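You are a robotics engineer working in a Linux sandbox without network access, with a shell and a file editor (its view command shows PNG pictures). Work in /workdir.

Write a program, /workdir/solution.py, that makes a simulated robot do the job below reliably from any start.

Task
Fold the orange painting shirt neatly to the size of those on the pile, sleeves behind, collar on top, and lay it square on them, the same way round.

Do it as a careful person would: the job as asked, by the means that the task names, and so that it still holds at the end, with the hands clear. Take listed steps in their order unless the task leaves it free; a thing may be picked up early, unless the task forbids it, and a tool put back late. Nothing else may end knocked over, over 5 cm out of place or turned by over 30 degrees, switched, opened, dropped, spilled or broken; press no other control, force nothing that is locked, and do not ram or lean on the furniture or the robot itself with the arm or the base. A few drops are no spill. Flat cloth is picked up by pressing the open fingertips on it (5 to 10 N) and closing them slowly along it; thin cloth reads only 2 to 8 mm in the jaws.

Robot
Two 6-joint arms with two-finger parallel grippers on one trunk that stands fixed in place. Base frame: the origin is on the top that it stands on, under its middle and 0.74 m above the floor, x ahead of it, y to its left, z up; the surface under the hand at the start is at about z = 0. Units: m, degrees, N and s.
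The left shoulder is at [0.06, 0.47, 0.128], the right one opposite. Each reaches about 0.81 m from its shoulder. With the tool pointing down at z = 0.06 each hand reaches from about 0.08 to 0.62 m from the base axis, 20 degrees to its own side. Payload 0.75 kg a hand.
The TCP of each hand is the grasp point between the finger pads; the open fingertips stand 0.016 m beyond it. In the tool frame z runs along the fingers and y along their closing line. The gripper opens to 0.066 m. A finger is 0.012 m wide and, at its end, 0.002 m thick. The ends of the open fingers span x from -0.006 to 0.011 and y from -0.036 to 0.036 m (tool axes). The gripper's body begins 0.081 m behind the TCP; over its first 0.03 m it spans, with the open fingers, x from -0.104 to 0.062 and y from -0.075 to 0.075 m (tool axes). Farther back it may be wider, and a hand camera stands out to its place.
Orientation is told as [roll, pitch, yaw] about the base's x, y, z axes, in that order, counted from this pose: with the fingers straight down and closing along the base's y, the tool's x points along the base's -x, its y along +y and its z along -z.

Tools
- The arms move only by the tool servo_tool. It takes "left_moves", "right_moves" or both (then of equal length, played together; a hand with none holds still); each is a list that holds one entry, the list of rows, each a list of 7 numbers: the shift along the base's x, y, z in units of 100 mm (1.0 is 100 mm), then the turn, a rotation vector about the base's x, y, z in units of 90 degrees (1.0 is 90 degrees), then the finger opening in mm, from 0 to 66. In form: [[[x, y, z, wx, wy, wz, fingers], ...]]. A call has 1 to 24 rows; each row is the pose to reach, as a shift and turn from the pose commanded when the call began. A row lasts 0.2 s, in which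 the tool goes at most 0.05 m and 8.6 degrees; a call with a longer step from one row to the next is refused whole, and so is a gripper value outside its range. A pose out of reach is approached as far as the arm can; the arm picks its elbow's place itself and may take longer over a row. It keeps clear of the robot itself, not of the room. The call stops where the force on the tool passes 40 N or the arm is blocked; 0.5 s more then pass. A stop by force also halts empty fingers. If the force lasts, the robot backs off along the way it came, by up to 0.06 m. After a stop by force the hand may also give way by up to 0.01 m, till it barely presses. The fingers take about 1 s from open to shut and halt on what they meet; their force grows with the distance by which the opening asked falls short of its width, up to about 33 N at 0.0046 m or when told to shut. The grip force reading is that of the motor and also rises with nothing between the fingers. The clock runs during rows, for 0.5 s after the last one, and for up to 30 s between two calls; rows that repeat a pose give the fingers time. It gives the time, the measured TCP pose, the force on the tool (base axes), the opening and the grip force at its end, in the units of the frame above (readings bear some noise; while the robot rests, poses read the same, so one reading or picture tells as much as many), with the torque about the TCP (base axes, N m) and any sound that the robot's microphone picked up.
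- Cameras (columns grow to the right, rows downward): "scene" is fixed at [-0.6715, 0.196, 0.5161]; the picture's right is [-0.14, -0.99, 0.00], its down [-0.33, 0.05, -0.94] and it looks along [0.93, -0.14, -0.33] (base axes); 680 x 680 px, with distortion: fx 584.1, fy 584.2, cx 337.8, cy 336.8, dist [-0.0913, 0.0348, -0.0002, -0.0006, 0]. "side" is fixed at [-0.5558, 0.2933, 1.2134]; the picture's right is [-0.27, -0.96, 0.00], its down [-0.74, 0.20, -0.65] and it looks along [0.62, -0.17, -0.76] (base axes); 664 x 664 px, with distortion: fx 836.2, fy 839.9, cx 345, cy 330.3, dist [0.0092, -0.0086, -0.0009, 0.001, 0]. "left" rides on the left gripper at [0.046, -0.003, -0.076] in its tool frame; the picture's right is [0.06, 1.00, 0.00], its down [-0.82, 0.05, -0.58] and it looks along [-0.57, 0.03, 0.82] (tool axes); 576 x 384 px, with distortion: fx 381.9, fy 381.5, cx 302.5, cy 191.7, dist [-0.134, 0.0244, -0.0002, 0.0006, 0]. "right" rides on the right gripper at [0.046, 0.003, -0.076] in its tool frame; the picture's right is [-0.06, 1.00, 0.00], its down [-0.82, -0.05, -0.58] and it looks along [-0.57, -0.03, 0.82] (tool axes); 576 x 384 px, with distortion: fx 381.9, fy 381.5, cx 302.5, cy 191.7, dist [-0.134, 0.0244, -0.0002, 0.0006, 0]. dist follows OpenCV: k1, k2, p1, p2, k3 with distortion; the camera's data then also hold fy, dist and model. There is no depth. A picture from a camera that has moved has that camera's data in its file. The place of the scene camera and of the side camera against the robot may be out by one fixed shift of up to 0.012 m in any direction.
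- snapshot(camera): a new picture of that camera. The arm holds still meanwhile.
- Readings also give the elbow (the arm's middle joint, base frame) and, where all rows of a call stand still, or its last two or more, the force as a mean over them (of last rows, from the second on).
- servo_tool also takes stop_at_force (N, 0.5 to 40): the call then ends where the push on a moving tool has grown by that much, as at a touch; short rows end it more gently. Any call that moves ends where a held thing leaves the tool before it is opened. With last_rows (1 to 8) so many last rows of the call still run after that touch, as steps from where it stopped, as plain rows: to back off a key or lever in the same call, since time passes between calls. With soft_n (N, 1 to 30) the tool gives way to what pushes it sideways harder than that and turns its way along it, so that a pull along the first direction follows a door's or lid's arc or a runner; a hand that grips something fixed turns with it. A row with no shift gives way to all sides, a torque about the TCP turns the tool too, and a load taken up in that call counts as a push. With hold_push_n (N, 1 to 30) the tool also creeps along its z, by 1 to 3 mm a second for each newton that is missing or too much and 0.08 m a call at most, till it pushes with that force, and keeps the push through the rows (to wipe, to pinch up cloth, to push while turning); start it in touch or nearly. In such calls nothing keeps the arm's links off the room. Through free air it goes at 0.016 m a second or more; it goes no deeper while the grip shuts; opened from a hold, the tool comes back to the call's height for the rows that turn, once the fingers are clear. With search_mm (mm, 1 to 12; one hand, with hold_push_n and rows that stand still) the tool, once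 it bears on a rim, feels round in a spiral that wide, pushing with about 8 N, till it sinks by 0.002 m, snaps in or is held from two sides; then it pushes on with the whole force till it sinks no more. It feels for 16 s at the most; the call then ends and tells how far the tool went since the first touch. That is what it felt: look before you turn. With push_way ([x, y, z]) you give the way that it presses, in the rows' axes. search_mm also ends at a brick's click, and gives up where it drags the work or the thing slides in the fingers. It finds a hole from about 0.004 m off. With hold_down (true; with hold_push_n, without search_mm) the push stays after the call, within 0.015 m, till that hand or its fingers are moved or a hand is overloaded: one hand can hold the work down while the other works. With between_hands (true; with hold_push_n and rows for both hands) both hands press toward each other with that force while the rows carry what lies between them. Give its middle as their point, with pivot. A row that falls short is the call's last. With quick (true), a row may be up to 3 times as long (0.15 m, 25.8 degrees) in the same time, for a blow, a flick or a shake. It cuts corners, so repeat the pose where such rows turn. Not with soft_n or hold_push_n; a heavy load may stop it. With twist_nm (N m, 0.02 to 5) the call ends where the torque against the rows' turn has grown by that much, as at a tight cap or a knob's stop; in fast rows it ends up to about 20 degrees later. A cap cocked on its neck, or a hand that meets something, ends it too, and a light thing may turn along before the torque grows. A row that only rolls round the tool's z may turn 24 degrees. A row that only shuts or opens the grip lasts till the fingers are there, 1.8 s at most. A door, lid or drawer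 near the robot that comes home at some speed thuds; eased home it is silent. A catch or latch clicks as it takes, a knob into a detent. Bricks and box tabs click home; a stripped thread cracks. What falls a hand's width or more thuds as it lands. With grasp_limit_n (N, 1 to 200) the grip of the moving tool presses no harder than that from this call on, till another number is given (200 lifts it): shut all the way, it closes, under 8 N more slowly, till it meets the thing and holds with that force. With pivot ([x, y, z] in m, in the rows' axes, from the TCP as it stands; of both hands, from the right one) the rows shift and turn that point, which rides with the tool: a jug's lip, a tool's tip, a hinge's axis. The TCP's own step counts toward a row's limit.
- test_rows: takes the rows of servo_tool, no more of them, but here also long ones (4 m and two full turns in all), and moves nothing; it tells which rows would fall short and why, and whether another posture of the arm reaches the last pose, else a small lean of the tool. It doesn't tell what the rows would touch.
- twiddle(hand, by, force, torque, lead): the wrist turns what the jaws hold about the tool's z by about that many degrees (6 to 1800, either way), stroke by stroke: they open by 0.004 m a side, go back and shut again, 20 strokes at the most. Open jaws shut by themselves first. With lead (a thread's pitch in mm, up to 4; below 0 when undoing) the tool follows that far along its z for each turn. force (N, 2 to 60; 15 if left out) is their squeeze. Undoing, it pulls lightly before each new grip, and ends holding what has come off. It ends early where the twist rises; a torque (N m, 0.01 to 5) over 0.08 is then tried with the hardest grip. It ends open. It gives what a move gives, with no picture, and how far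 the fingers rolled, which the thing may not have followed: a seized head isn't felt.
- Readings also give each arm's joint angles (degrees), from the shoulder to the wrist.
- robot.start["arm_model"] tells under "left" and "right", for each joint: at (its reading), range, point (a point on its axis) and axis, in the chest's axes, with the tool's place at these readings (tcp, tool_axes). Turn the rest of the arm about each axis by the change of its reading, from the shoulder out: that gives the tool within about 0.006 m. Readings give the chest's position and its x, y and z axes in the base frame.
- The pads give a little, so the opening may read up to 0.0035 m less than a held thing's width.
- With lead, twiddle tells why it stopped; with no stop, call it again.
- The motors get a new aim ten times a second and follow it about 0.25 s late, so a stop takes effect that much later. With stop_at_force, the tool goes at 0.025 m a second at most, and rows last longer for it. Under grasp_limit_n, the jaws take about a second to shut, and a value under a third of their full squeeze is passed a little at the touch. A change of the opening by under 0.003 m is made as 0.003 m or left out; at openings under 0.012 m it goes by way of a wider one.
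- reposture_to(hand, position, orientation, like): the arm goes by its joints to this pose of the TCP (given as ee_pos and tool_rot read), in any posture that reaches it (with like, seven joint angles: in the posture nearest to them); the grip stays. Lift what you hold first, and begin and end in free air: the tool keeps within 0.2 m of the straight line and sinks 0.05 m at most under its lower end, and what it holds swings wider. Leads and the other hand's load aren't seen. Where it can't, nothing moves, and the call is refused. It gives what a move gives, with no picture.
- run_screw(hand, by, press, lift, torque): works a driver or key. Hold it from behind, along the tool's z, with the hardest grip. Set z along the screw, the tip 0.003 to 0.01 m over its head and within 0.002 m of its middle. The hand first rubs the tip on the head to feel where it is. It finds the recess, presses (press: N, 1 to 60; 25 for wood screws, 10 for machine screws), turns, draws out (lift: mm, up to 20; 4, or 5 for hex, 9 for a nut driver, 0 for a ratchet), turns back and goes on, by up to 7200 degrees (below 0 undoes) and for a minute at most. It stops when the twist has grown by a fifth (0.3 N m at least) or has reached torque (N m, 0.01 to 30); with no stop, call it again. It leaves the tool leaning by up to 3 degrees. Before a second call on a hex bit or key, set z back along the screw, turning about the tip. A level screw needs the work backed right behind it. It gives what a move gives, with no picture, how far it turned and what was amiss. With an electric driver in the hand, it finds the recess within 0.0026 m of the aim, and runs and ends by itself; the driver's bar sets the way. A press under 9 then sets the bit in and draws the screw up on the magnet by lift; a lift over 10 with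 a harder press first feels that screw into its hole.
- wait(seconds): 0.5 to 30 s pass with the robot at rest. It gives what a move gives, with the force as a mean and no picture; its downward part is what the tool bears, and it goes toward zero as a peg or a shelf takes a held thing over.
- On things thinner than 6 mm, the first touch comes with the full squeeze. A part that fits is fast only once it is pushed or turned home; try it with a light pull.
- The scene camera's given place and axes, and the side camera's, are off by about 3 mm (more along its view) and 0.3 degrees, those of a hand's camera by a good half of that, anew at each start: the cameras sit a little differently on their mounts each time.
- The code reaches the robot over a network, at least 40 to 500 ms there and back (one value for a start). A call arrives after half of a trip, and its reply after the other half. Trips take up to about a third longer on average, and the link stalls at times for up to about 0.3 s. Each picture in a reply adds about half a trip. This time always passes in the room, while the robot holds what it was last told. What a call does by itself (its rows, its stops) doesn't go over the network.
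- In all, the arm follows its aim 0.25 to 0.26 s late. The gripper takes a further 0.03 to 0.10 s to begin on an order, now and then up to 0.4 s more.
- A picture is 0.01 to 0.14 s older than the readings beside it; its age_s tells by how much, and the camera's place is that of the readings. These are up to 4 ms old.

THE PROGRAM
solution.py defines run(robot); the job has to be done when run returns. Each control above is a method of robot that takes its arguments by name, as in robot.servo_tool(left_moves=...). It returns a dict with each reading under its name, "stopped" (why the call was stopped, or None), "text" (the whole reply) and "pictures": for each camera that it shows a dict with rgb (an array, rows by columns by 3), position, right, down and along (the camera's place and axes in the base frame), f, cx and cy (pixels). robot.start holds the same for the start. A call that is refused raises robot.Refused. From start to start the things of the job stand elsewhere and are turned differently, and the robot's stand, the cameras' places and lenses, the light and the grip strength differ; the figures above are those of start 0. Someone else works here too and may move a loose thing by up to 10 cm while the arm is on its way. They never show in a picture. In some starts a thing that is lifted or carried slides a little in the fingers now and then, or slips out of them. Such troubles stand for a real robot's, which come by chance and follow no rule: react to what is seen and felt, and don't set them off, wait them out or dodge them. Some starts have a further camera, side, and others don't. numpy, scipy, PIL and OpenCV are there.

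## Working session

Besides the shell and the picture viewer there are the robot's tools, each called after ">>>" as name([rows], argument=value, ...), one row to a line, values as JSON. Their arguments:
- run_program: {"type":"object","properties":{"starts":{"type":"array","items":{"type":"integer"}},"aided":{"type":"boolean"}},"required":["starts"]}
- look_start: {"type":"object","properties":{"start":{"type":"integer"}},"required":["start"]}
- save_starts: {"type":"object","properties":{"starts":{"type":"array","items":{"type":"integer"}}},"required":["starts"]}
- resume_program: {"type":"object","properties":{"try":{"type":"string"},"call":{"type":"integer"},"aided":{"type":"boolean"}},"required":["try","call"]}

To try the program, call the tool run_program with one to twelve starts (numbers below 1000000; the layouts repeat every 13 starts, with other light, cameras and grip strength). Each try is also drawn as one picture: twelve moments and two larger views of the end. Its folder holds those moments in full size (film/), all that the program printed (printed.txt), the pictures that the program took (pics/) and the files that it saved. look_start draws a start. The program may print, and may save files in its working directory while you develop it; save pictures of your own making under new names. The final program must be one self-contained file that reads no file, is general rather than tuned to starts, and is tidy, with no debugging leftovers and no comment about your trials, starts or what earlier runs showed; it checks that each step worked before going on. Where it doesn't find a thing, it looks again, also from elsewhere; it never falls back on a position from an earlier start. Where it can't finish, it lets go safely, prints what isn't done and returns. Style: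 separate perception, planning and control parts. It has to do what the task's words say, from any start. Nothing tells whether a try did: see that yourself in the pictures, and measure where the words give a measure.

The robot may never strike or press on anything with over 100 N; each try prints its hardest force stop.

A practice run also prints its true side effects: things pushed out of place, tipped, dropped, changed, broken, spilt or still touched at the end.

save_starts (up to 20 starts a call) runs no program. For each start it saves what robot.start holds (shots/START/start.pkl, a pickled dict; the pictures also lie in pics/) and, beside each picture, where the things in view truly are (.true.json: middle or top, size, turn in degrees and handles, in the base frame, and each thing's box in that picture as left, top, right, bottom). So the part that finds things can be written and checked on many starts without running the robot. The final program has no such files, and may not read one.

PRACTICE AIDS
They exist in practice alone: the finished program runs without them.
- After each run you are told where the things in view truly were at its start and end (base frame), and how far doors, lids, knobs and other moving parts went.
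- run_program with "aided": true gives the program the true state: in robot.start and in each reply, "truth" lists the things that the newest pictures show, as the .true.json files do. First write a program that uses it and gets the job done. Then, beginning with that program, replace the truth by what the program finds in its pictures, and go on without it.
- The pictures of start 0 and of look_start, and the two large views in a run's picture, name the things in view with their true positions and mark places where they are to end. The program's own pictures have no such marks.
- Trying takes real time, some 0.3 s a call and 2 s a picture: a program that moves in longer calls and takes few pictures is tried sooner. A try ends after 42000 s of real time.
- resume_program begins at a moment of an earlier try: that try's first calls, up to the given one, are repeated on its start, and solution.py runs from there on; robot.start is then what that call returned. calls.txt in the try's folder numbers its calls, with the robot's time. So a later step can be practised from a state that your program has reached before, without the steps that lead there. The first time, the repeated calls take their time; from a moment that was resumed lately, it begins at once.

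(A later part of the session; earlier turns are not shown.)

```bash
cd /workdir && cat src/40_job.py dev/hooks.py dev/x6.py
```

```text
# ======================================================================================
# The job: look, act and check, step by step
# ======================================================================================

MOST_ATTEMPTS, MOST_MOVES = 15, 60


class Job:
    def __init__(self, robot):
        self.arms = Arms(robot)
        self.bench = None
        self.cameras = {hand: self.arms.view(hand) for hand in HANDS}
        self.lookouts = {hand: Lookouts(view, self.arms.room) for hand, view in self.cameras.items()}
        self.sight = self.expected = None
        self.moves = self.misses = 0
        self.stacked = False

    def ease(self):
        """By how much (m) the checks' own margins are given up as the work drags on."""
        return 0.004 * np.clip((self.moves - 12) / 24, 0, 1)

    def view_of(self, points, used, hands=HANDS):
        """A picture of as many of the points as one camera can see, from another posture than those used."""
        points = points.reshape(-1, 3)
        points = points[::len(points) // 300 + 1]
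        offers = {hand: self.lookouts[hand].best(points, self.arms.posture[hand], used.get(hand, [])) for hand in hands}
        hand = max(offers, key=lambda hand: offers[hand][0])
        used.setdefault(hand, []).append(offers[hand][1])
        self.arms.take_up({hand: offers[hand][1]})
        return self.arms.view(hand)

    def search_pile(self):
        used = {}
        for spot in ([0.22, 0.25], [0.22, 0.25], [0.1, 0.2], [0.35, 0.3], [0.3, 0.1], [0.35, 0.45]):
            for hand in HANDS:
                area = np.multiply(spot, [1, SIDE[hand]]) + lattice([-0.2, -0.17], [0.2, 0.17], 0.03)
                pile = find_pile([self.view_of(at_height(area, 0), used, [hand])], USUAL_PILE_HEIGHT)
                if pile:
                    return pile
        raise Trouble("the pile of folded shirts was not found")

    def calibrate(self):
        """Find the errors of the arms' readings on the pile's print; gives the views taken and the print's place."""
        for seed in range(4):
            flower = at_height(self.search_pile().frame.origin, USUAL_PILE_HEIGHT)
            postures = [calibration_postures(self.cameras[hand], flower, self.arms.room, seed) for hand in HANDS]
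            views = []
            for pair in zip(*postures):
                self.arms.take_up(dict(zip(HANDS, pair)))
                views += [self.arms.view(hand) for hand in HANDS]
            errors, flower, agreeing = fit_joint_errors(views, flower)
            if all(sum(view.hand == hand for view in agreeing) >= 6 - (seed > 0) for hand in HANDS):
                self.arms.set_errors(errors)
                return agreeing, flower
        raise Trouble("the views of the pile do not agree")

    def settle_in(self):
        """Get to know the arms, the pile and the table."""
        views, flower = self.calibrate()
        for x, hand in itertools.product((-0.1, 0.5), HANDS):
            area = np.array([x, 0.2 * SIDE[hand]]) + lattice([-0.18, -0.08], [0.18, 0.08], 0.02)
            views.append(self.view_of(at_height(area, 0), {}, [hand]))
        self.bench = Bench(find_pile(views, flower[2], flower[:2]) or self.search_pile(), find_table_ends(views))
        self.arms.room = Room(*self.bench.walls)
        self.expected = box([0.05, 0], [0.35, 0.35 * self.bench.side])

    def chest_on(self, corners, height, near):
        """The chest of the folded shirt that lies about there, or None; and the view that shows it."""
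        used, depth = {}, depth_inside(polygon_mask(corners))
        for margin in (0.025, 0.08, 0.14):
            view = self.view_of(at_height(MAP_XY[depth > -margin], height), used, [self.bench.stacker])
            chest = find_chest(view, height, near)
            if chest:
                break
        return chest, view

    def check_pile(self):
        """Look whether the pile has moved. False if its top is not to be seen."""
        pile = self.bench.pile
        chest, _ = self.chest_on(pile.corners(), pile.height, pile.frame.origin)
        pile.frame = chest or pile.frame
        return chest is not None

    def survey(self, height):
        """Take pictures until the whole silhouette of the shirt is known, or the whole table is seen."""
        self.sight, used = Sight(self.bench, height), {}
        wanted = (depth_inside(polygon_mask(hull(self.expected))) > -0.02) & self.sight.ground
        for _ in range(7):
            self.sight.add(self.view_of(at_height(MAP_XY[wanted if wanted.any() else self.sight.ground], height), used))
            wanted = self.sight.gaps()
            if wanted.sum() < 25:
                break
        if self.sight.cloth is not None:
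            self.expected = self.sight.outline
        return self.sight

    def look(self, height=0.008):
        if self.survey(height).share() < 0.15:
            raise Trouble("the shirt is not where it was left")
        return self.sight

    def take_hold(self, move):
        """Pinch the cloth where a move begins. False if that failed, which leaves the cloth as it lay."""
        try:
            self.arms.approach(move)
        except Trouble:
            self.let_go()
            return False
        if self.arms.pinch(move, 9 if self.misses else 7):
            return True
        self.arms.back_out(move)
        return False

    def act(self, move):
        """Carry out a move; False if the hands got no hold."""
        if move is None:
            raise Trouble("the shirt is out of reach")
        self.moves += 1
        if not self.take_hold(move):
            self.misses += 1
            return False
        if move.hem:
            self.arms.follow(move, np.r_[move.pinch + 1:move.pause + 1], 0)
            hem = find_hem([self.arms.view(hand) for hand in HANDS], self.bench.pile, move.hem)
            if hem:
                first_possible(move.aim_at, [[hem]], 1)
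        self.arms.finish(move)
        self.expected, self.misses, self.arms.room.caution = move.outcome, 0, 0.0
        return True

    def insist(self, plan):
        """Carry out what plan makes of the newest sight of the shirt, looking again after a missed pinch."""
        for _ in range(3):
            if self.act(plan(self.sight)):
                return
            self.look(self.sight.height)
        raise Trouble("the fingers got no hold on the cloth")

    def let_go(self):
        """Put down what the hands still hold on the free half of the table, and lift them clear."""
        arms, bench = self.arms, self.bench
        holding = [hand for hand in HANDS if arms.holds(hand)]
        for hand in sorted(HANDS, key=lambda hand: (hand in holding, bool(bench) and hand == bench.folder)):
            tip = arms.tip(hand)
            try:
                if hand in holding and arms.opening[OTHER[hand]] > 0 and tip[2] > 0.05:
                    arms.go({OTHER[hand]: PARKED})
                    spot, top = np.array([0.25, bench.side * (0.28 if hand == bench.folder else 0.15)]), max(tip[2], 0.3)
                    arms.lead(hand, [at_height(spot * [1, 0.2], top), at_height(spot, 0.05)])
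                arms.open([hand], max(arms.opening[hand], 30))
                if arms.tip(hand)[2] < 0.12:
                    arms.lead(hand, [at_height(arms.tip(hand), 0.13)])
            except Trouble:
                arms.drop(hand)

    def spread(self):
        """Work the shirt open until it lies flat on its front; gives how it lies."""
        unfolding = Unfolding(self.bench, self.arms.room, self.moves)
        while self.moves < MOST_MOVES:
            covered = self.stacked or not self.check_pile()
            sight, self.stacked = self.survey(0.004), False
            if covered and sight.share() < 0.1:
                self.stacked = not self.act(plan_clearing(self.bench, self.arms.room)) and self.misses < 3
                continue
            if sight.cloth is None:
                raise Trouble("the shirt was not found")
            lie = fit_flat(sight)
            if is_flat(sight, lie, self.ease()) and not sight.shows_print():
                return lie
            stage, move = unfolding.choose(sight, lie, self.misses // 2)
            if self.act(move):
                unfolding.note(stage, move)
        raise Trouble("the shirt would not lie flat")

    def fold_sides(self, lie):
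        """Fold both sides with their sleeves onto the back; gives the heading of the strip that this makes."""
        bench = self.bench
        for sign in np.sign(lie.frame.ahead[1]) * np.array([-1, 1]):
            fold = side_fold(lie, sign, bench.pile.width)
            self.insist(lambda sight: plan_side_fold(bench, self.arms.room, sight, lie, sign, fold))
            lie = Lie(lie.frame, lie.folds + [fold], lie.strain).refined(self.look()).refined(self.sight)
            if not is_flat(self.sight, lie, 0.004 + self.ease()):
                raise Trouble("a side did not stay folded in")
        strip = Oblong(self.sight, lie.frame.angle)
        if abs(strip.width - bench.pile.width + 0.004) > 0.019 + self.ease() or strip.bulge > 0.02:
            raise Trouble("the sides are not folded to the pile's width")
        return strip.frame.angle

    def fold_in_half(self, angle):
        """Fold the collar end of the strip over its hem; gives the lane that the collar had in the strip."""
        bench, room = self.bench, self.arms.room
        self.check_pile()
        self.insist(lambda sight: plan_towing(bench, room, Oblong(sight, angle)))
        strip = Oblong(self.look(), angle)
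        if abs(strip.width - bench.pile.width) > 0.03 or abs(wrap(strip.frame.angle - angle)) > 0.25:
            raise Trouble("the sides came open")
        self.insist(lambda sight: plan_half_fold(bench, room, Oblong(sight, angle)))
        return strip.collar_lane

    def square_up(self, strip_lane):
        """Inspect the folded shirt on the table and set its upper half right if need be; gives the packet."""
        pile = self.bench.pile
        for attempt in range(3):
            self.check_pile()
            rim = hull(self.look(PACKET_HEIGHT / 2).outline)
            chest, _ = self.chest_on(rim, PACKET_HEIGHT, rim[np.argmax(pile.distance(rim))])
            packet = chest and Packet(self.sight, chest, strip_lane)
            if not (packet and packet.is_sound(pile, self.ease())):
                break
            last = attempt == 2 or not packet.collar_free
            if packet.is_square(pile, self.ease() + 0.003 * last):
                return packet
            if last:
                break
            self.act(plan_refolding(self.bench, self.arms.room, packet))
        raise Trouble("the shirt is not folded like the others")

    def stack(self, strip_lane):
        """Lay the folded shirt on the pile and see that it lies square on it."""
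        pile = self.bench.pile
        for _ in range(3):
            packet = self.square_up(strip_lane)
            self.stacked = True
            if self.act(plan_carrying(self.bench, self.arms.room, packet)):
                break
            self.stacked = False
        else:
            raise Trouble("the fingers got no hold on the folded shirt")
        chest, view = self.chest_on(pile.corners(), pile.height + PACKET_HEIGHT, pile.frame.origin)
        if chest is None:
            raise Trouble("the shirt came open on the pile")
        lying, target, middle = packet.frame_with(chest), place_on_pile(pile, packet), [packet.length / 2, 0]
        shift = np.abs(target.to_local(lying.to_table(middle)) - middle).max()
        if max(overhang(view, pile), shift, 0.11 * abs(wrap(lying.angle - target.angle))) > 0.016 + self.ease():
            raise Trouble("the shirt does not lie square on the pile")


def run(robot):
    job = Job(robot)
    for _ in range(MOST_ATTEMPTS):
        try:
            if job.bench is None:
                job.settle_in()
            job.stack(job.fold_in_half(job.fold_sides(job.spread())))
            fault = None
        except (Trouble, ValueError, IndexError) as trouble:
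            fault = trouble
            job.let_go()
        if fault is None or job.moves >= MOST_MOVES:
            break
    with contextlib.suppress(Trouble):
        job.arms.take_up({})
    print(f"Not done: the shirt is not folded and on the pile, as {fault}." if fault else "The shirt lies on the pile.")

# ---------------- dev hooks
import pickle, time, os, re, traceback
np.set_printoptions(precision=4, suppress=True, linewidth=220)
class Dev:
    calls=0; truth=None; state={}; f=None; t0=time.time()
def log(*a):
    if Dev.f is None: Dev.f=open('log.txt','a')
    print(*a,file=Dev.f,flush=True)
def shirt_truth():
    return next((t for t in Dev.truth or [] if 'painting' in t['name']),None)
def start_no(): return int(re.search(r'start(\d+)',os.getcwd()).group(1))
class Proxy:
    def __init__(s,r): s.r=r; s.start=r.start; s.Refused=r.Refused; Dev.truth=r.start.get('truth')
    def __getattr__(s,n):
        def f(**k):
            o=getattr(s.r,n)(**k); Dev.calls+=1
            if o.get('truth') and any('painting' in t['name'] for t in o['truth']): Dev.truth=o['truth']
            return o
        return f
def save_state(arms):
    d={k:v for k,v in arms.__dict__.items() if k not in('robot','room')}; d['room']=dict(arms.room.__dict__)
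    pickle.dump((d,Dev.state),open(f'd/st{Dev.calls:03d}.pkl','wb'))
def load_arms(robot,path):
    d,Dev.state=pickle.load(open(path,'rb')); a=Arms.__new__(Arms); a.__dict__.update(d); a.room=Room(); a.room.__dict__.update(d['room']); a.robot=robot
    Dev.calls=int(re.search(r'st(\d+)\.pkl',path).group(1)); return a
_send,_view=Arms.send,Arms.view
def send(self,tracks,openings,quick):
    try: _send(self,tracks,openings,quick)
    finally:
        o=self.reply
        x=[l for l in o['text'].split('\n') if not l.startswith(('left_','right_','clock','chest','left joints','right joints'))]
        for h in tracks:
            log(f"#{Dev.calls} t={o['clock']:.1f} r={time.time()-Dev.t0:.0f} {h[0]} n={len(tracks[h])}{'q' if quick else ''} tip",self.tip(h).round(3),'err',((self.tip(h,True)-self.tip(h))*1e3).round(1),'q',np.degrees(self.posture[h]).round().astype(int),'F',o[h+'_wrist_force'],'w',round(o[h+'_grip_width']*1e3,1),o[h+'_finger_force'],o['stopped'] or '',x or '')
        save_state(self)
def view(self,camera):
    v=_view(self,camera); d=dict(v.__dict__); d['rgb']=cv2.imencode('.png',v.rgb)[1]; d['truth']=Dev.truth
    pickle.dump(d,open(f'd/v{Dev.calls:03d}_{camera}.pkl','wb')); t=shirt_truth(); v.no=Dev.calls
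    log(f'#{Dev.calls} view {camera}',*([t['own_corners'],t['neck'],t['lies_open'],t['top_z'],'C',t['corners']] if t else []))
    if hasattr(self,'mount'): save_state(self)
    return v
Arms.send,Arms.view=send,view
def show(rgb,name,marks=(),polys=()):
    a=cv2.resize(rgb,None,fx=2,fy=2,interpolation=cv2.INTER_LINEAR)
    for p in polys: cv2.polylines(a,[np.int32(to_cells(p)[:,::-1]*2+1)],True,(0,255,0),1)
    for m in marks: cv2.circle(a,tuple(np.int32(to_cells(m)[::-1]*2+1).tolist()),4,(0,255,255),-1)
    cv2.imwrite(f'm{Dev.calls:03d}_{name}.jpg',a[::-1,::-1,::-1])
def lie_polys(lie):
    m=lie.depth(MAP_XY)>0
    P=lie.place(around(PATTERN,.004))
    for f in lie.folds: P=np.where(f.beyond(P)[:,None]>0,f.mirror(P),P)
    return [P]
def draw(rgb,marks=(),polys=(),cloth=None,half=.33,z=2):
    a=cv2.resize(rgb,None,fx=z,fy=z,interpolation=cv2.INTER_LINEAR)
    for p in polys: cv2.polylines(a,[np.int32(to_cells(p)[:,::-1]*z+z/2)],True,(0,255,0),1)
    for m in marks: cv2.circle(a,tuple(np.int32(to_cells(m)[::-1]*z+z/2).tolist()),4,(0,255,255),-1)
    if cloth is not None:
        P=MAP_XY[cloth]; c=np.int32(to_cells((P.min(0)+P.max(0))/2)*z); n=int(half/CELL*z)
        a=np.pad(a,((n,n),(n,n),(0,0)))[c[0]:c[0]+2*n,c[1]:c[1]+2*n]
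    return np.ascontiguousarray(a[::-1,::-1,::-1])
os.makedirs('d',exist_ok=True) if 'runs' in os.getcwd() else None

def VAR(name,options,salt=0):
    """balanced choice by start number"""
    import zlib
    k=STARTS.index(start_no()) if start_no() in STARTS else start_no()%12
    p=np.random.default_rng(zlib.crc32(name.encode())+salt).permutation(12); v=options[p[k]%len(options)]; log('VAR',name,v); return v
STARTS=[]; LIMIT=5400
class TimeUp(Exception): pass
def note(sight,name,lie=None,marks=(),polys=()):
    cv2.imwrite(f'm{Dev.calls:03d}_{name}.jpg',draw(sight.rgb,marks,(lie_polys(lie) if lie else [])+list(polys),sight.cloth))
    if lie: log('LIE',name,'misfit',round(lie.misfit(sight)*1e3,1),'lack',round(lie.lack(sight).max()*1e3),lie.frame.origin,round(np.degrees(lie.frame.angle)),'strain',lie.strain.round(3),'folds',len(lie.folds),'print',sight.petals.sum())
_look,_act,_co,_settle,_lg=Job.survey,Job.act,Arms.carry_out,Job.settle_in,Job.let_go
def look(self,*a,**k):
    s=_look(self,*a,**k); Dev.state.update(bench=self.bench,expected=self.expected,moves=self.moves); save_state(self.arms)
    pickle.dump(([v.no for v in s.views],s.height,pack_bench(self.bench)),open(f'd/look{Dev.calls:03d}.pkl','wb')); return s
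def pack_bench(b): p=b.pile; return {**b.__dict__,'pile':(p.frame.origin,p.frame.angle,p.height,p.tail,p.width)}
def unpack_bench(d):
    b=Bench.__new__(Bench); b.__dict__.update(d); p=d['pile']; b.pile=Pile(Frame(*p[:2]),*p[2:]); return b
def save_state(arms):
    d={k:v for k,v in arms.__dict__.items() if k not in('robot','room')}; d['room']=dict(arms.room.__dict__)
    st=dict(Dev.state)
    if 'bench' in st: st['bench']=pack_bench(st['bench'])
    pickle.dump((d,st),open(f'd/st{Dev.calls:03d}.pkl','wb'))
_mi=Move.__init__
def mi(self,*a,**k):
    self.name=[f.name for f in traceback.extract_stack() if f.name.startswith('plan_')][0][5:]; self.waypoints=a[2]
    try: _mi(self,*a,**k)
    except Trouble as e: log('noplan',self.name,e); raise
Move.__init__=mi
def co(self,move,*a):
    if time.time()-Dev.t0>LIMIT: raise TimeUp()
    log('MOVE',move.name,round(move.cost,2),move.count,'from',move.waypoints[0][:,:3].round(3).tolist(),'to',move.waypoints[-1][:,:3].round(3).tolist(),a)
    r=_co(self,move,*a); log('held',r); Dev.last=move; return r
Arms.carry_out=co
def settle(self):
    _settle(self); b=self.bench; p=b.pile
    log('BENCH',b.back,b.front,b.walls,b.folder,p.corners().mean(0),np.degrees(p.frame.angle),p.height,p.tail,p.width,{h:np.degrees(e[:6]).round(1) for h,e in self.arms.errors.items()})
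def lg(self): log('LETGO',traceback.format_exc().split('\n')[-2]); _lg(self)
Job.survey,Job.settle_in,Job.let_go=look,settle,lg
_pc=posture_costs
def posture_costs(hand,stroke,room,other):
    c,q=_pc(hand,stroke,room,other); bad=np.nonzero(~np.isfinite(c).any((1,2)))[0]
    if len(bad): log('blocked',hand,type(other).__name__,bad,stroke.points[bad[0]].round(3))
    return c,q

_ch=Unfolding.choose
def ch(self,sight,lie):
    F=find_flanks(sight); t=shirt_truth()
    def err(f):
        if not t: return -1
        C=np.array(t['own_corners'])[:,:2]; return round(1e3*min(max(norm(f.hem-C[i]),norm(f.cuff-C[j])) for i,j in((0,3),(1,2))))
    log('STATE',self.stage,'misfit',round(lie.misfit(sight)*1e3,1),'lack',round(lie.lack(sight).max()*1e3),'share',round(sight.share(),2),'print',sight.petals.sum(),'flanks',[(round(f.doubt*1e3),err(f)) for f in F[:3]])
    marks=[];name='none'
    try:
        r=_ch(self,sight,lie)
        if r[1]: marks=r[1].waypoints[0][:,:2]; name=r[1].name[:4]
        return r
    finally:
        if 'runs' in os.getcwd(): note(sight,name+(f'{F[0].doubt*1e3:.0f}' if F else ''),None,marks,lie_polys(lie) if lie.misfit(sight)<.02 else [])
Unfolding.choose=ch
_pi=Arms.pinch
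def pi(self,hands,*a):
    try: _pi(self,hands,*a)
    finally:
        o=self.reply
        for h in hands: log(f"#{Dev.calls} t={o['clock']:.1f} PINCH {h[0]}",self.tip(h,True).round(4),'aim',self.tip(h).round(4),'F',o[h+'_wrist_force'],'w',round(o[h+'_grip_width']*1e3,1),o[h+'_finger_force'],o['stopped'] or '')
Arms.pinch=pi
def resumed(robot,run,n):
    job=Job.__new__(Job); job.arms=load_arms(Proxy(robot),f'/workdir/runs/{run:03d}_start{start_no()}/d/st{n:03d}.pkl')
    job.bench=unpack_bench(Dev.state['bench']); Dev.state['bench']=job.bench; job.expected=Dev.state['expected']; job.misses=0; job.moves=Dev.state.get('moves',0); job.stacked=False
    job.cameras={h:job.arms.view(h) for h in HANDS}; job.lookouts={h:Lookouts(v,Room()) for h,v in job.cameras.items()}
    return job
def closeup(v,c,ang,h,name):
    cv2.imwrite(f'm{Dev.calls:03d}_{name}.jpg',v.sample(at_height(Frame(c,ang).to_table(lattice([-.17,-.17],[.17,.17],.0006)),h))[::-1,::-1,::-1])
def oblique(job,c,h,name):
    arms=job.arms
    for hand in HANDS:
        P=at_height(c,h); places=P+.27*unit(at_height(heading(np.arange(24)*np.pi/12),.6))
        q,pl,_=camera_postures(job.cameras[hand],places,unit(P-places),arms.room)
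        pair={hand:q,OTHER[hand]:PARKED}; ok=(gap_between_arms(pair['left'],pair['right'])>.05)&((arm_balls(hand,q)[...,2]-BALL_RADII).min(-1)>.095)
        if not ok.any(): continue
        q=q[ok]; arms.take_up({hand:q[np.argmin(np.abs(q[:,5])+np.abs(q[:,3]))]}); cv2.imwrite(f'm{Dev.calls+1:03d}_{name}.jpg',arms.view(hand).rgb[...,::-1])

_isf=is_flat
def is_flat(sight,lie,ease=0):
    r=_isf(sight,lie,ease)
    if (r or lie.folds) and 'runs' in os.getcwd():
        note(sight,('side' if lie.folds else 'flat')+('' if r else 'BAD'),lie); log('halfwidths',[(-f.beyond(lie.place([[0,0],[.42,0]]))-FOLD_LOSS).round(3) for f in lie.folds])
    return r
def od(o): return f'{o.frame.origin.round(3)} {np.degrees(wrap(o.frame.angle)):.1f} L {o.length:.3f} W {o.width:.3f} bulge {o.bulge:.3f} tips {o.tips.ravel()} widths {np.diff(o.limits([.02,o.length/2,o.length-.05],1),axis=0)[0]}'
_pt,_ph,_il,_oh,_st=plan_towing,plan_half_fold,Packet.is_sound,overhang,Job.stack
def plan_towing(b,r,s): log('STRIP',od(s)); return _pt(b,r,s)
def plan_half_fold(b,r,s):
    log('TOWED',od(s))
    if 'runs' in os.getcwd(): note(s.sight,'towed',polys=[s.frame.to_table(s.corners())])
    return _ph(b,r,s)
def il(s,pile,ease):
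    r=_il(s,pile,ease); Dev.packet=s; t=shirt_truth()
    log('PACKET',r,s.is_square(pile,ease),od(s),'flower',s.frame.to_local(s.chest.origin),'ang',np.degrees(wrap(s.chest.angle-s.frame.angle)).round(1),f'skew {s.skew:.3f} stray {s.stray:.3f} gap {pile.distance(s.frame.to_table(s.tips)).min():.3f}',t and s.frame.to_local(np.array(t['own_corners'])[:2,:2]).ravel())
    if 'runs' in os.getcwd(): closeup(s.sight.views[0],s.frame.to_table([.115,0]),s.frame.angle,.018,('packet' if r else 'BAD')+f'{s.length*1e3:.0f}s{s.skew*1e3:.0f}')
    return r
Packet.is_sound=il
def overhang(v,pile):
    r=_oh(v,pile); c=find_chest(v,pile.height+PACKET_HEIGHT,pile.frame.origin); f=Dev.packet.frame_with(c); T=place_on_pile(pile,Dev.packet)
    log('TOP overhang',round(r,3),'shift',T.to_local(f.to_table([.11,0]))-[.11,0],'turn',np.degrees(wrap(f.angle-T.angle)).round(1),'gaps',np.abs(pile.frame.to_local(f.to_table(Dev.packet.corners()))-pile.frame.to_local(pile.corners())).max().round(3))
    closeup(v,pile.corners().mean(0),pile.frame.angle,pile.height+.02,'piled'); return r
_run=run
def run(robot):
    try: _run(Proxy(robot))
    except TimeUp: print('dev time limit')
LIMIT=9000
_stack=Job.stack
def stack(self,*a):
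    _stack(self,*a); pile=self.bench.pile
    try: oblique(self,pile.corners().mean(0),pile.height+.02,'ob')
    except Trouble: pass
Job.stack=stack
```

```bash
cd /workdir/dev && cat ed.py && cat t_reach.py tr.sh && cat fake.py fakeall.sh fsum.sh sum.sh ld.py py
```

```text
def sub(f,a,b):
    f='/workdir/'+f; s=open(f).read(); assert s.count(a)==1,(f,a,s.count(a)); open(f,'w').write(s.replace(a,b))
def between(f,a,b,new):
    f='/workdir/'+f; s=open(f).read(); i=s.index(a); j=s.index(b,i+1) if b else len(s); open(f,'w').write(s[:i]+new+s[j:])
from ld import *
import lib,json,time
lib.log=lambda *a: os.environ.get('V') and print('   ',*a)
exec(os.environ.get('X',''),lib.__dict__)
def bench_of(k):
    if k>=100:
        r=np.random.default_rng(k); wall=k%2
        while True:
            front=r.uniform(.56,.65) if wall else r.uniform(.39,.47)
            c=np.array([front-r.uniform(.34,.46),-r.uniform(.15,.31)] if wall else [front-r.uniform(.22,.31),r.uniform(.17,.3)]); a=np.radians(r.uniform(-33,33)+180*(1-wall))
            b=Bench(Pile(Frame(c-.0645*heading(a),a),.036,.049,.176),[(front-.69,not wall),(front,bool(wall))])
            if b.pile.distance(np.zeros(2))>.075 and b.pile.distance(SHOULDER[b.stacker][:2])>.115: print(f' {k} lay',round(front,2),c.round(2),round(np.degrees(a)),end=' '); return b
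    T=[t for f in glob.glob(f'/workdir/shots/{k}/pics/*.true.json')+glob.glob(f'/workdir/shots/{k+13}/pics/*.true.json') for t in json.load(open(f))['things']]
    p=max([t for t in T if 'folded' in t['name']],key=lambda t:t['centre'][2]); a=np.radians(p['yaw']+90)
    front={1:.582,7:.594,2:.452,5:.401,6:.457,11:.448,12:.399}.get(k%13,.644); wall=p['centre'][1]<0
    return Bench(Pile(Frame(np.array(p['centre'][:2])-.0645*heading(a),a),.036,.049,.176),[(front-.69,not wall),(front,wall)])
def painted(b,mask):
    s=Sight(b,.004); s.rgb[:]=200; s.rgb[mask]=(190,95,55); s.quality[:]=1; s.trace_cloth(); return s
def ob(b,poly,a): return Oblong(painted(b,polygon_mask(poly)),a)
def desc(m):
    out=f'cost {m.cost:.2f} n {m.count}'
    for i,(h,t) in enumerate(m.tracks.items()):
        p,A=tool_pose(h,t); out+=f' | {h[0]}'
        for r,w in ((m.pinch,m.waypoints[0]),(m.release,m.waypoints[-1])):
            out+=f' r{norm((p[r]-SHOULDER[h])[:2]):.2f} tilt{np.degrees(np.arccos(-A[r,2,2])):.0f} tw{np.degrees(wrap(bearing(A[r,:2,1])-np.pi/2-w[i,3],np.pi)):.0f}'
    return out
if __name__=='__main__':
  for k in map(int,sys.argv[1:] or range(13)):
    b=bench_of(k); room=Room(*b.walls)
    m=plan_spreading(b,room,np.array([[.35,.2*b.side],[.33,-.12*b.side]])); o=m.outcome
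    f=Frame((o[0]+o[-1])/2,bearing(o[8]-(o[0]+o[-1])/2)); print(' ',k,'lay',f.origin.round(2),np.degrees(f.angle).round())
    lie=Lie(f)
    for sign in (-b.side,b.side):
        fold=side_fold(lie,sign,.176)
        try: plan_side_fold(b,room,painted(b,lie.depth(MAP_XY)>0),lie,sign,fold)
        except Trouble as e: print('  side',e)
        lie=Lie(f,lie.folds+[fold])
    st=Oblong(painted(b,lie.depth(MAP_XY)>0),f.angle)
    try:
        m=plan_towing(b,room,st); tow=st.length-st.frame.beyond(m.outcome).max(); print(f'  tow {tow:.2f}',desc(m))
        top=Oblong(painted(b,(lie.depth(MAP_XY+tow*f.ahead)>0)&(b.pile.distance(MAP_XY)>.02)),f.angle)
        m=plan_half_fold(b,room,top); print(f'  fold h {m.waypoints[2][0,2]:.2f} gap {b.pile.distance(around(m.outcome,.01)).min():.3f}',desc(m))
        p=ob(b,m.outcome,f.angle+np.pi); T=place_on_pile(b.pile,p)
        p.tips=np.array([[.23,.05],[.23,-.05]]); p.collar_lane=0; p.skew=.02; p.excess=lambda pile:0; p.width=.188
        try: print('  refold',desc(plan_refolding(b,room,p)))
        except Trouble: print('  refold NO')
        m=plan_carrying(b,room,p,p.frame,T); print('  carry',desc(m))
        m=plan_clearing(b,room); print('  clear',round(m.cost,2),end='')
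        m=plan_carrying(b,room,p,T,p.frame); print('  back',desc(m))
    except Trouble as e: print('  ',e)
#!/bin/bash
cd /workdir/dev; export OMP_NUM_THREADS=1 OPENBLAS_NUM_THREADS=1; (./py t_reach.py 0 1 2 3 4 5 6 > /tmp/a.txt 2>&1 & ./py t_reach.py 7 8 9 10 11 12 > /tmp/b.txt 2>&1; wait); cat /tmp/a.txt /tmp/b.txt | sed 's/tilt/t/g; s/ tw-\?[0-3]\b//g; s/cost //; s/ n [0-9]*//; s/ 0\./ ./g; s/r0\././g' | tr -d '\n' | sed 's/\([0-9]* lay\)/\n\1/g'; echo
"""kinematic stand-in for the robot with painted pictures and scripted cloth, to catch crashes before a run"""
import sys,os,pickle,json,numpy as np,shutil,cv2,glob,time
from scipy.spatial.transform import Rotation as Ro
k=int(sys.argv[1]); st=pickle.load(open(f'/workdir/shots/{k}/start.pkl','rb')); T=[t for f in glob.glob(f'/workdir/shots/{k}/pics/*.true.json')+glob.glob(f'/workdir/shots/{k+13}/pics/*.true.json') for t in json.load(open(f))['things']]
d=f'/tmp/runs/fake_start{k}'; shutil.rmtree(d,ignore_errors=True); os.makedirs(d); os.chdir(d)
sys.path.insert(0,'/workdir'); import solution as S
from solution import Frame,box,heading,norm,at_height
p=max([t for t in T if 'folded' in t['name']],key=lambda t:t['centre'][2]); a=np.radians(p['yaw']+90); PILE=Frame(np.array(p['centre'][:2])-.0645*heading(a),a)
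heap=np.array([t for t in T if 'painting' in t['name']][0]['centre'][:2]); side=-np.sign(p['centre'][1])
front={1:.6,7:.59,2:.455,5:.4,6:.47,11:.46,12:.4}.get(k%13,.645)
def fill(im,P,c): cv2.fillPoly(im,[np.int32((S.to_cells(P)[:,::-1]*2+.5)*8)],c,cv2.LINE_AA,3)
OR=(190,95,55,255)
def flower(im,f,cut=-.056):
    fill(im,f.to_table(box([cut,-.06],[.056,.06])),(225,220,205,255)); t=np.arange(16)*np.pi/8
    fill(im,f.to_table(heading(t)*np.tile([.047,.027],8)[:,None]),(80,85,158,255)); fill(im,f.to_table(heading(t)*.011),(230,170,40,255))
base=np.full((980,1320,4),(195,195,185,255),np.uint8)
fill(base,box([front,-1],[1,1]),(150,143,140,255) if side>0 else (60,58,55,255)); fill(base,box([-1,-1],[front-.7,1]),(150,143,140,255) if side<0 else (60,58,55,255))
top=np.zeros_like(base); fill(top,PILE.to_table(box([-.04,-.089],[.173,.089])),OR); flower(top,PILE,-.04)
class W: last=None; im=None; frame=None; folds=[]; n=0; h=.036
def world():
    m=getattr(S.Dev,'last',None)
    if W.im is not None and m is W.last: return W.im
    W.last=m; W.im=im=base.copy()
    def paint(lie): im[cv2.resize((lie.depth(S.MAP_XY)>0).astype(np.uint8),None,fx=2,fy=2)>0]=OR
    if m is None: t=np.arange(9)*.7; fill(im,heap+heading(t+k)*np.array([.13,.09,.1,.08,.11,.09,.1,.11,.08])[:,None],OR)
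    elif m.name=='drawing_out':
        o=m.outcome; f=Frame((o[1]+o[2])/2,S.bearing(o[1]-o[0])); fill(im,f.to_table([[.01,0],[-.15,.07],[-.38,.06],[-.46,0],[-.36,-.07],[-.15,-.07]]),OR)
    elif m.name=='stretching':
        A,B=m.waypoints[-1][:,:2]; n=S.unit((A+B)/2-m.outcome.mean(0)); sg=np.sign(S.across(A-B)@n)
        n=sg*S.unit(S.across(A-B)); h,c=S.HEM_CORNER*[1,-sg],S.CUFF_TOP*[1,sg]; ang=S.bearing(A-B)-S.bearing(c-h); paint(S.Lie(Frame(Frame(B,ang).to_table(-h),ang),[Frame(A+.006*n,S.bearing(n))]))
    elif m.name=='spreading':
        o=m.outcome; W.frame=Frame((o[0]+o[-1])/2,S.bearing(o[8]-(o[0]+o[-1])/2)); W.folds=[]; paint(S.Lie(W.frame)); W.n+=1
        if W.n==1: flower(im,Frame(W.frame.to_table([.267,0]),W.frame.angle))
    elif m.name=='side_fold':
        sg=np.sign(W.frame.to_local(m.waypoints[0][0,:2])[1]); W.folds.append(S.side_fold(S.Lie(W.frame),sg,.19)); paint(S.Lie(W.frame,W.folds))
    elif m.name=='towing':
        sh=(m.waypoints[-1]-m.waypoints[0])[0,:2]; im[cv2.resize((S.Lie(W.frame,W.folds).depth(S.MAP_XY-sh)>0).astype(np.uint8),None,fx=2,fy=2)>0]=OR
    elif m.name[:4] in('half','refo'):
        if m.name[0]=='h': o=m.outcome; W.f=Frame((o[1]+o[2])/2,S.bearing(o[0]-o[1]))
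        d=.056 if m.name[0]=='r' else .04; f=Frame(W.f.to_table([.056,0]),W.f.angle); fill(im,f.to_table([[-d,-.094],[.14,-.094],[.17,-.052],[.157,0],[.17,.052],[.14,.094],[-d,.094]]),OR); flower(im,f,-d)
    else: W.h=.07
    return im
RAYS={}
def render(p):
    key=p['rgb'].shape
    if key not in RAYS:
        px=np.stack(np.meshgrid(np.arange(key[1]),np.arange(key[0])),-1).reshape(-1,1,2).astype(np.float32)
        u=cv2.undistortPoints(px,np.array([[p['f'],0,p['cx']],[0,p['fy'],p['cy']],[0,0,1]]),np.array(p['dist'],float)); RAYS[key]=at_height(u.reshape(*key[:2],2),1)
    r=RAYS[key]@np.array([p['right'],p['down'],p['along']]); c=np.array(p['position']); w=world()
    def at(im,z): return cv2.remap(im,np.float32(S.to_cells(c+r*((z-c[2])/np.minimum(r[...,2:],-1e-3)))[...,::-1]*2+.5),None,cv2.INTER_LINEAR,borderMode=cv2.BORDER_REPLICATE)
    a,b=at(w,.002),at(top,W.h); return np.where(b[...,3:]>250,b[...,:3],a[...,:3])
class R:
    start=st; Refused=ValueError; t=0
    P={h:np.array(st[h+'_ee_pos']) for h in S.HANDS}; A={h:Ro.from_euler('xyz',st[h+'_tool_rot'],degrees=True).as_matrix()@S.TOOL_DOWN for h in S.HANDS}
    P0=dict(P);A0=dict(A);last={k:v for k,v in st.items() if k!='pictures'}; rng=np.random.default_rng(k)
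    def servo_tool(s,**k):
        o=dict(s.last); o['stopped']=None; cut=None
        shut=[h for h in S.HANDS if h+'_moves' in k and k[h+'_moves'][0][0][6]==0 and o[h+'_grip_width']>0]
        if shut and s.rng.random()<float(os.environ.get('SLIP',0)): cut=1+s.rng.integers(sum(r[6]==0 for r in k[shut[0]+'_moves'][0]))
        for h in S.HANDS:
            if h+'_moves' in k:
                r=np.array(k[h+'_moves'][0]);n=len(r);assert n<=24 and np.isfinite(r).all() and 0<=r[:,6].min() and r[:,6].max()<=66
                z=np.vstack([np.zeros(7),r]); f=3 if k.get('quick') else 1; Q=Ro.from_rotvec(z[:,3:6]*np.pi/2)
                assert norm(np.diff(z[:,:3],axis=0)).max()<=.5*f and (Q[1:]*Q[:-1].inv()).magnitude().max()<np.radians(8.6*f)
                r=r[:cut]; s.P[h]=s.P[h]+r[-1,:3]/10; s.A[h]=Ro.from_rotvec(r[-1,3:6]*np.pi/2).as_matrix()@s.A[h]
                q=S.joints_for(h,s.P[h],s.A[h])[0]
                o[h+'_ee_pos']=s.P[h];o[h+'_tool_rot']=Ro.from_matrix(s.A[h]@S.TOOL_DOWN).as_euler('xyz',degrees=True);o[h+'_grip_width']=max(r[-1,6]/1e3,.003)
        if cut: o['stopped']='slip'; o[shut[s.rng.integers(len(shut))]+'_grip_width']=0.
        s.t+=n*.2+.8;o['clock']=s.t;s.last=o;return o
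    def reposture_to(s,**k): return s.last
    def snapshot(s,camera):
        p=dict(st['pictures'][camera]);s.t+=.2
        if camera in s.P:
            M=s.A[camera]@s.A0[camera].T;p['position']=s.P[camera]+M@(p['position']-s.P0[camera])
            for a in('right','down','along'):p[a]=M@p[a]
            p['rgb']=render(p)
        return {'pictures':{camera:p}}
S.LIMIT=int(os.environ.get('LIMIT',70))
S.sag=lambda hand,q: 0*q
t=time.time(); S.run(R()); print(k,'ok',round(time.time()-t))
#!/bin/bash
export OMP_NUM_THREADS=1 OPENBLAS_NUM_THREADS=1
cd /workdir; echo ${@:-0 1 2 3 4 5 6 7 8 9 10 11 12} | xargs -n1 -P2 python3 dev/fake.py 2>&1 | tail -40 | tr '\n' ';' | sed 's/; /\n /g'; echo
#!/bin/bash
for d in /tmp/runs/fake_start*; do echo ${d##*start}: $(grep -h "^VAR\|^MOVE\|noplan\|LETGO\|TRANSFER\|held False" $d/log.txt | awk '{print $1=="MOVE"? substr($2,1,4) : ($1=="noplan"? "!" substr($2,1,4) : ($1=="VAR"? $2"="$3$4 : ($1=="held"? "MISS" : "["substr($0,index($0,":")+1,70)"]")))}' | tr '\n' ' ' | cut -c1-${2:-420}); done
#!/bin/bash
for d in /workdir/runs/$(printf %03d $1)_start*; do echo ${d##*start}: $(grep -h "^VAR\|^MOVE\|noplan\|LETGO\|TRANSFER\|held False" $d/log.txt | awk '{print $1=="MOVE"? substr($2,1,4) : ($1=="noplan"? "!" substr($2,1,4) : ($1=="VAR"? $2"="$3$4 : ($1=="held"? "MISS" : "["substr($0,index($0,":")+1,70)"]")))}' | tr '\n' ' ' | cut -c1-${2:-420}); done
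import sys,glob,pickle,os
sys.path.insert(0,'/workdir/dev')
from lib import *
from mont import mont
def ldv(f):
    d=pickle.load(open(f,'rb')); v=View.__new__(View); v.__dict__.update(d); v.rgb=cv2.imdecode(d['rgb'],1); return v
def vw(run,k,n): return ldv(glob.glob(f'/workdir/runs/{run:03d}_start{k}/d/v{n:03d}_*.pkl')[0])
def patch(v,c,ang,w,h,z=.004,s=.001):
    """picture up = heading ang"""
    i,j=np.indices((int(h/s),int(w/s))); u=heading(ang)
    P=np.asarray(c)[:2]+((h/2-i*s)[...,None])*u+((w/2-j*s)[...,None])*across(u)
    return v.sample(at_height(P,z))[...,::-1].copy()
def grid(a,step=50):
    a=a.copy(); a[::step,::3]=(0,255,255); a[::3,::step]=(0,255,255); return a
def sight_of(run,k,n):
    nos,h,b=pickle.load(open(f'/workdir/runs/{run:03d}_start{k}/d/look{n:03d}.pkl','rb'))
    s=Sight(unpack_bench(b),h)
    for i in nos: s.add(vw(run,k,i))
    return s
def looks(run):
    import re
    return sorted((int(re.search(r'start(\d+)',f).group(1)),int(re.search(r'look(\d+)',f).group(1))) for f in glob.glob(f'/workdir/runs/{run:03d}_start*/d/look*.pkl'))
def cached(run):
    """(k,n,sight,truth) for all looks"""
    import zlib
    out=[]; os.makedirs('/tmp/c',exist_ok=True)
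    for k,n in looks(run):
        f=f'/tmp/c/{run}_{k}_{n}.z'
        if not os.path.exists(f):
            s=sight_of(run,k,n); t=next((t for t in s.views[-1].truth or [] if 'painting' in t['name']),None)
            open(f,'wb').write(zlib.compress(pickle.dumps((s.rgb,s.quality.astype(np.float16),s.height,pack_bench(s.bench),t)),1))
        rgb,q,h,b,t=pickle.loads(zlib.decompress(open(f,'rb').read()))
        s=Sight(unpack_bench(b),h); s.rgb=rgb; s.quality=q.astype(float); s.trace_cloth()
        yield k,n,s,t
#!/bin/bash
rm -f /workdir/v/a.png; PYTHONPATH=$PYTHONPATH:/workdir/dev exec python3 "$@"
```

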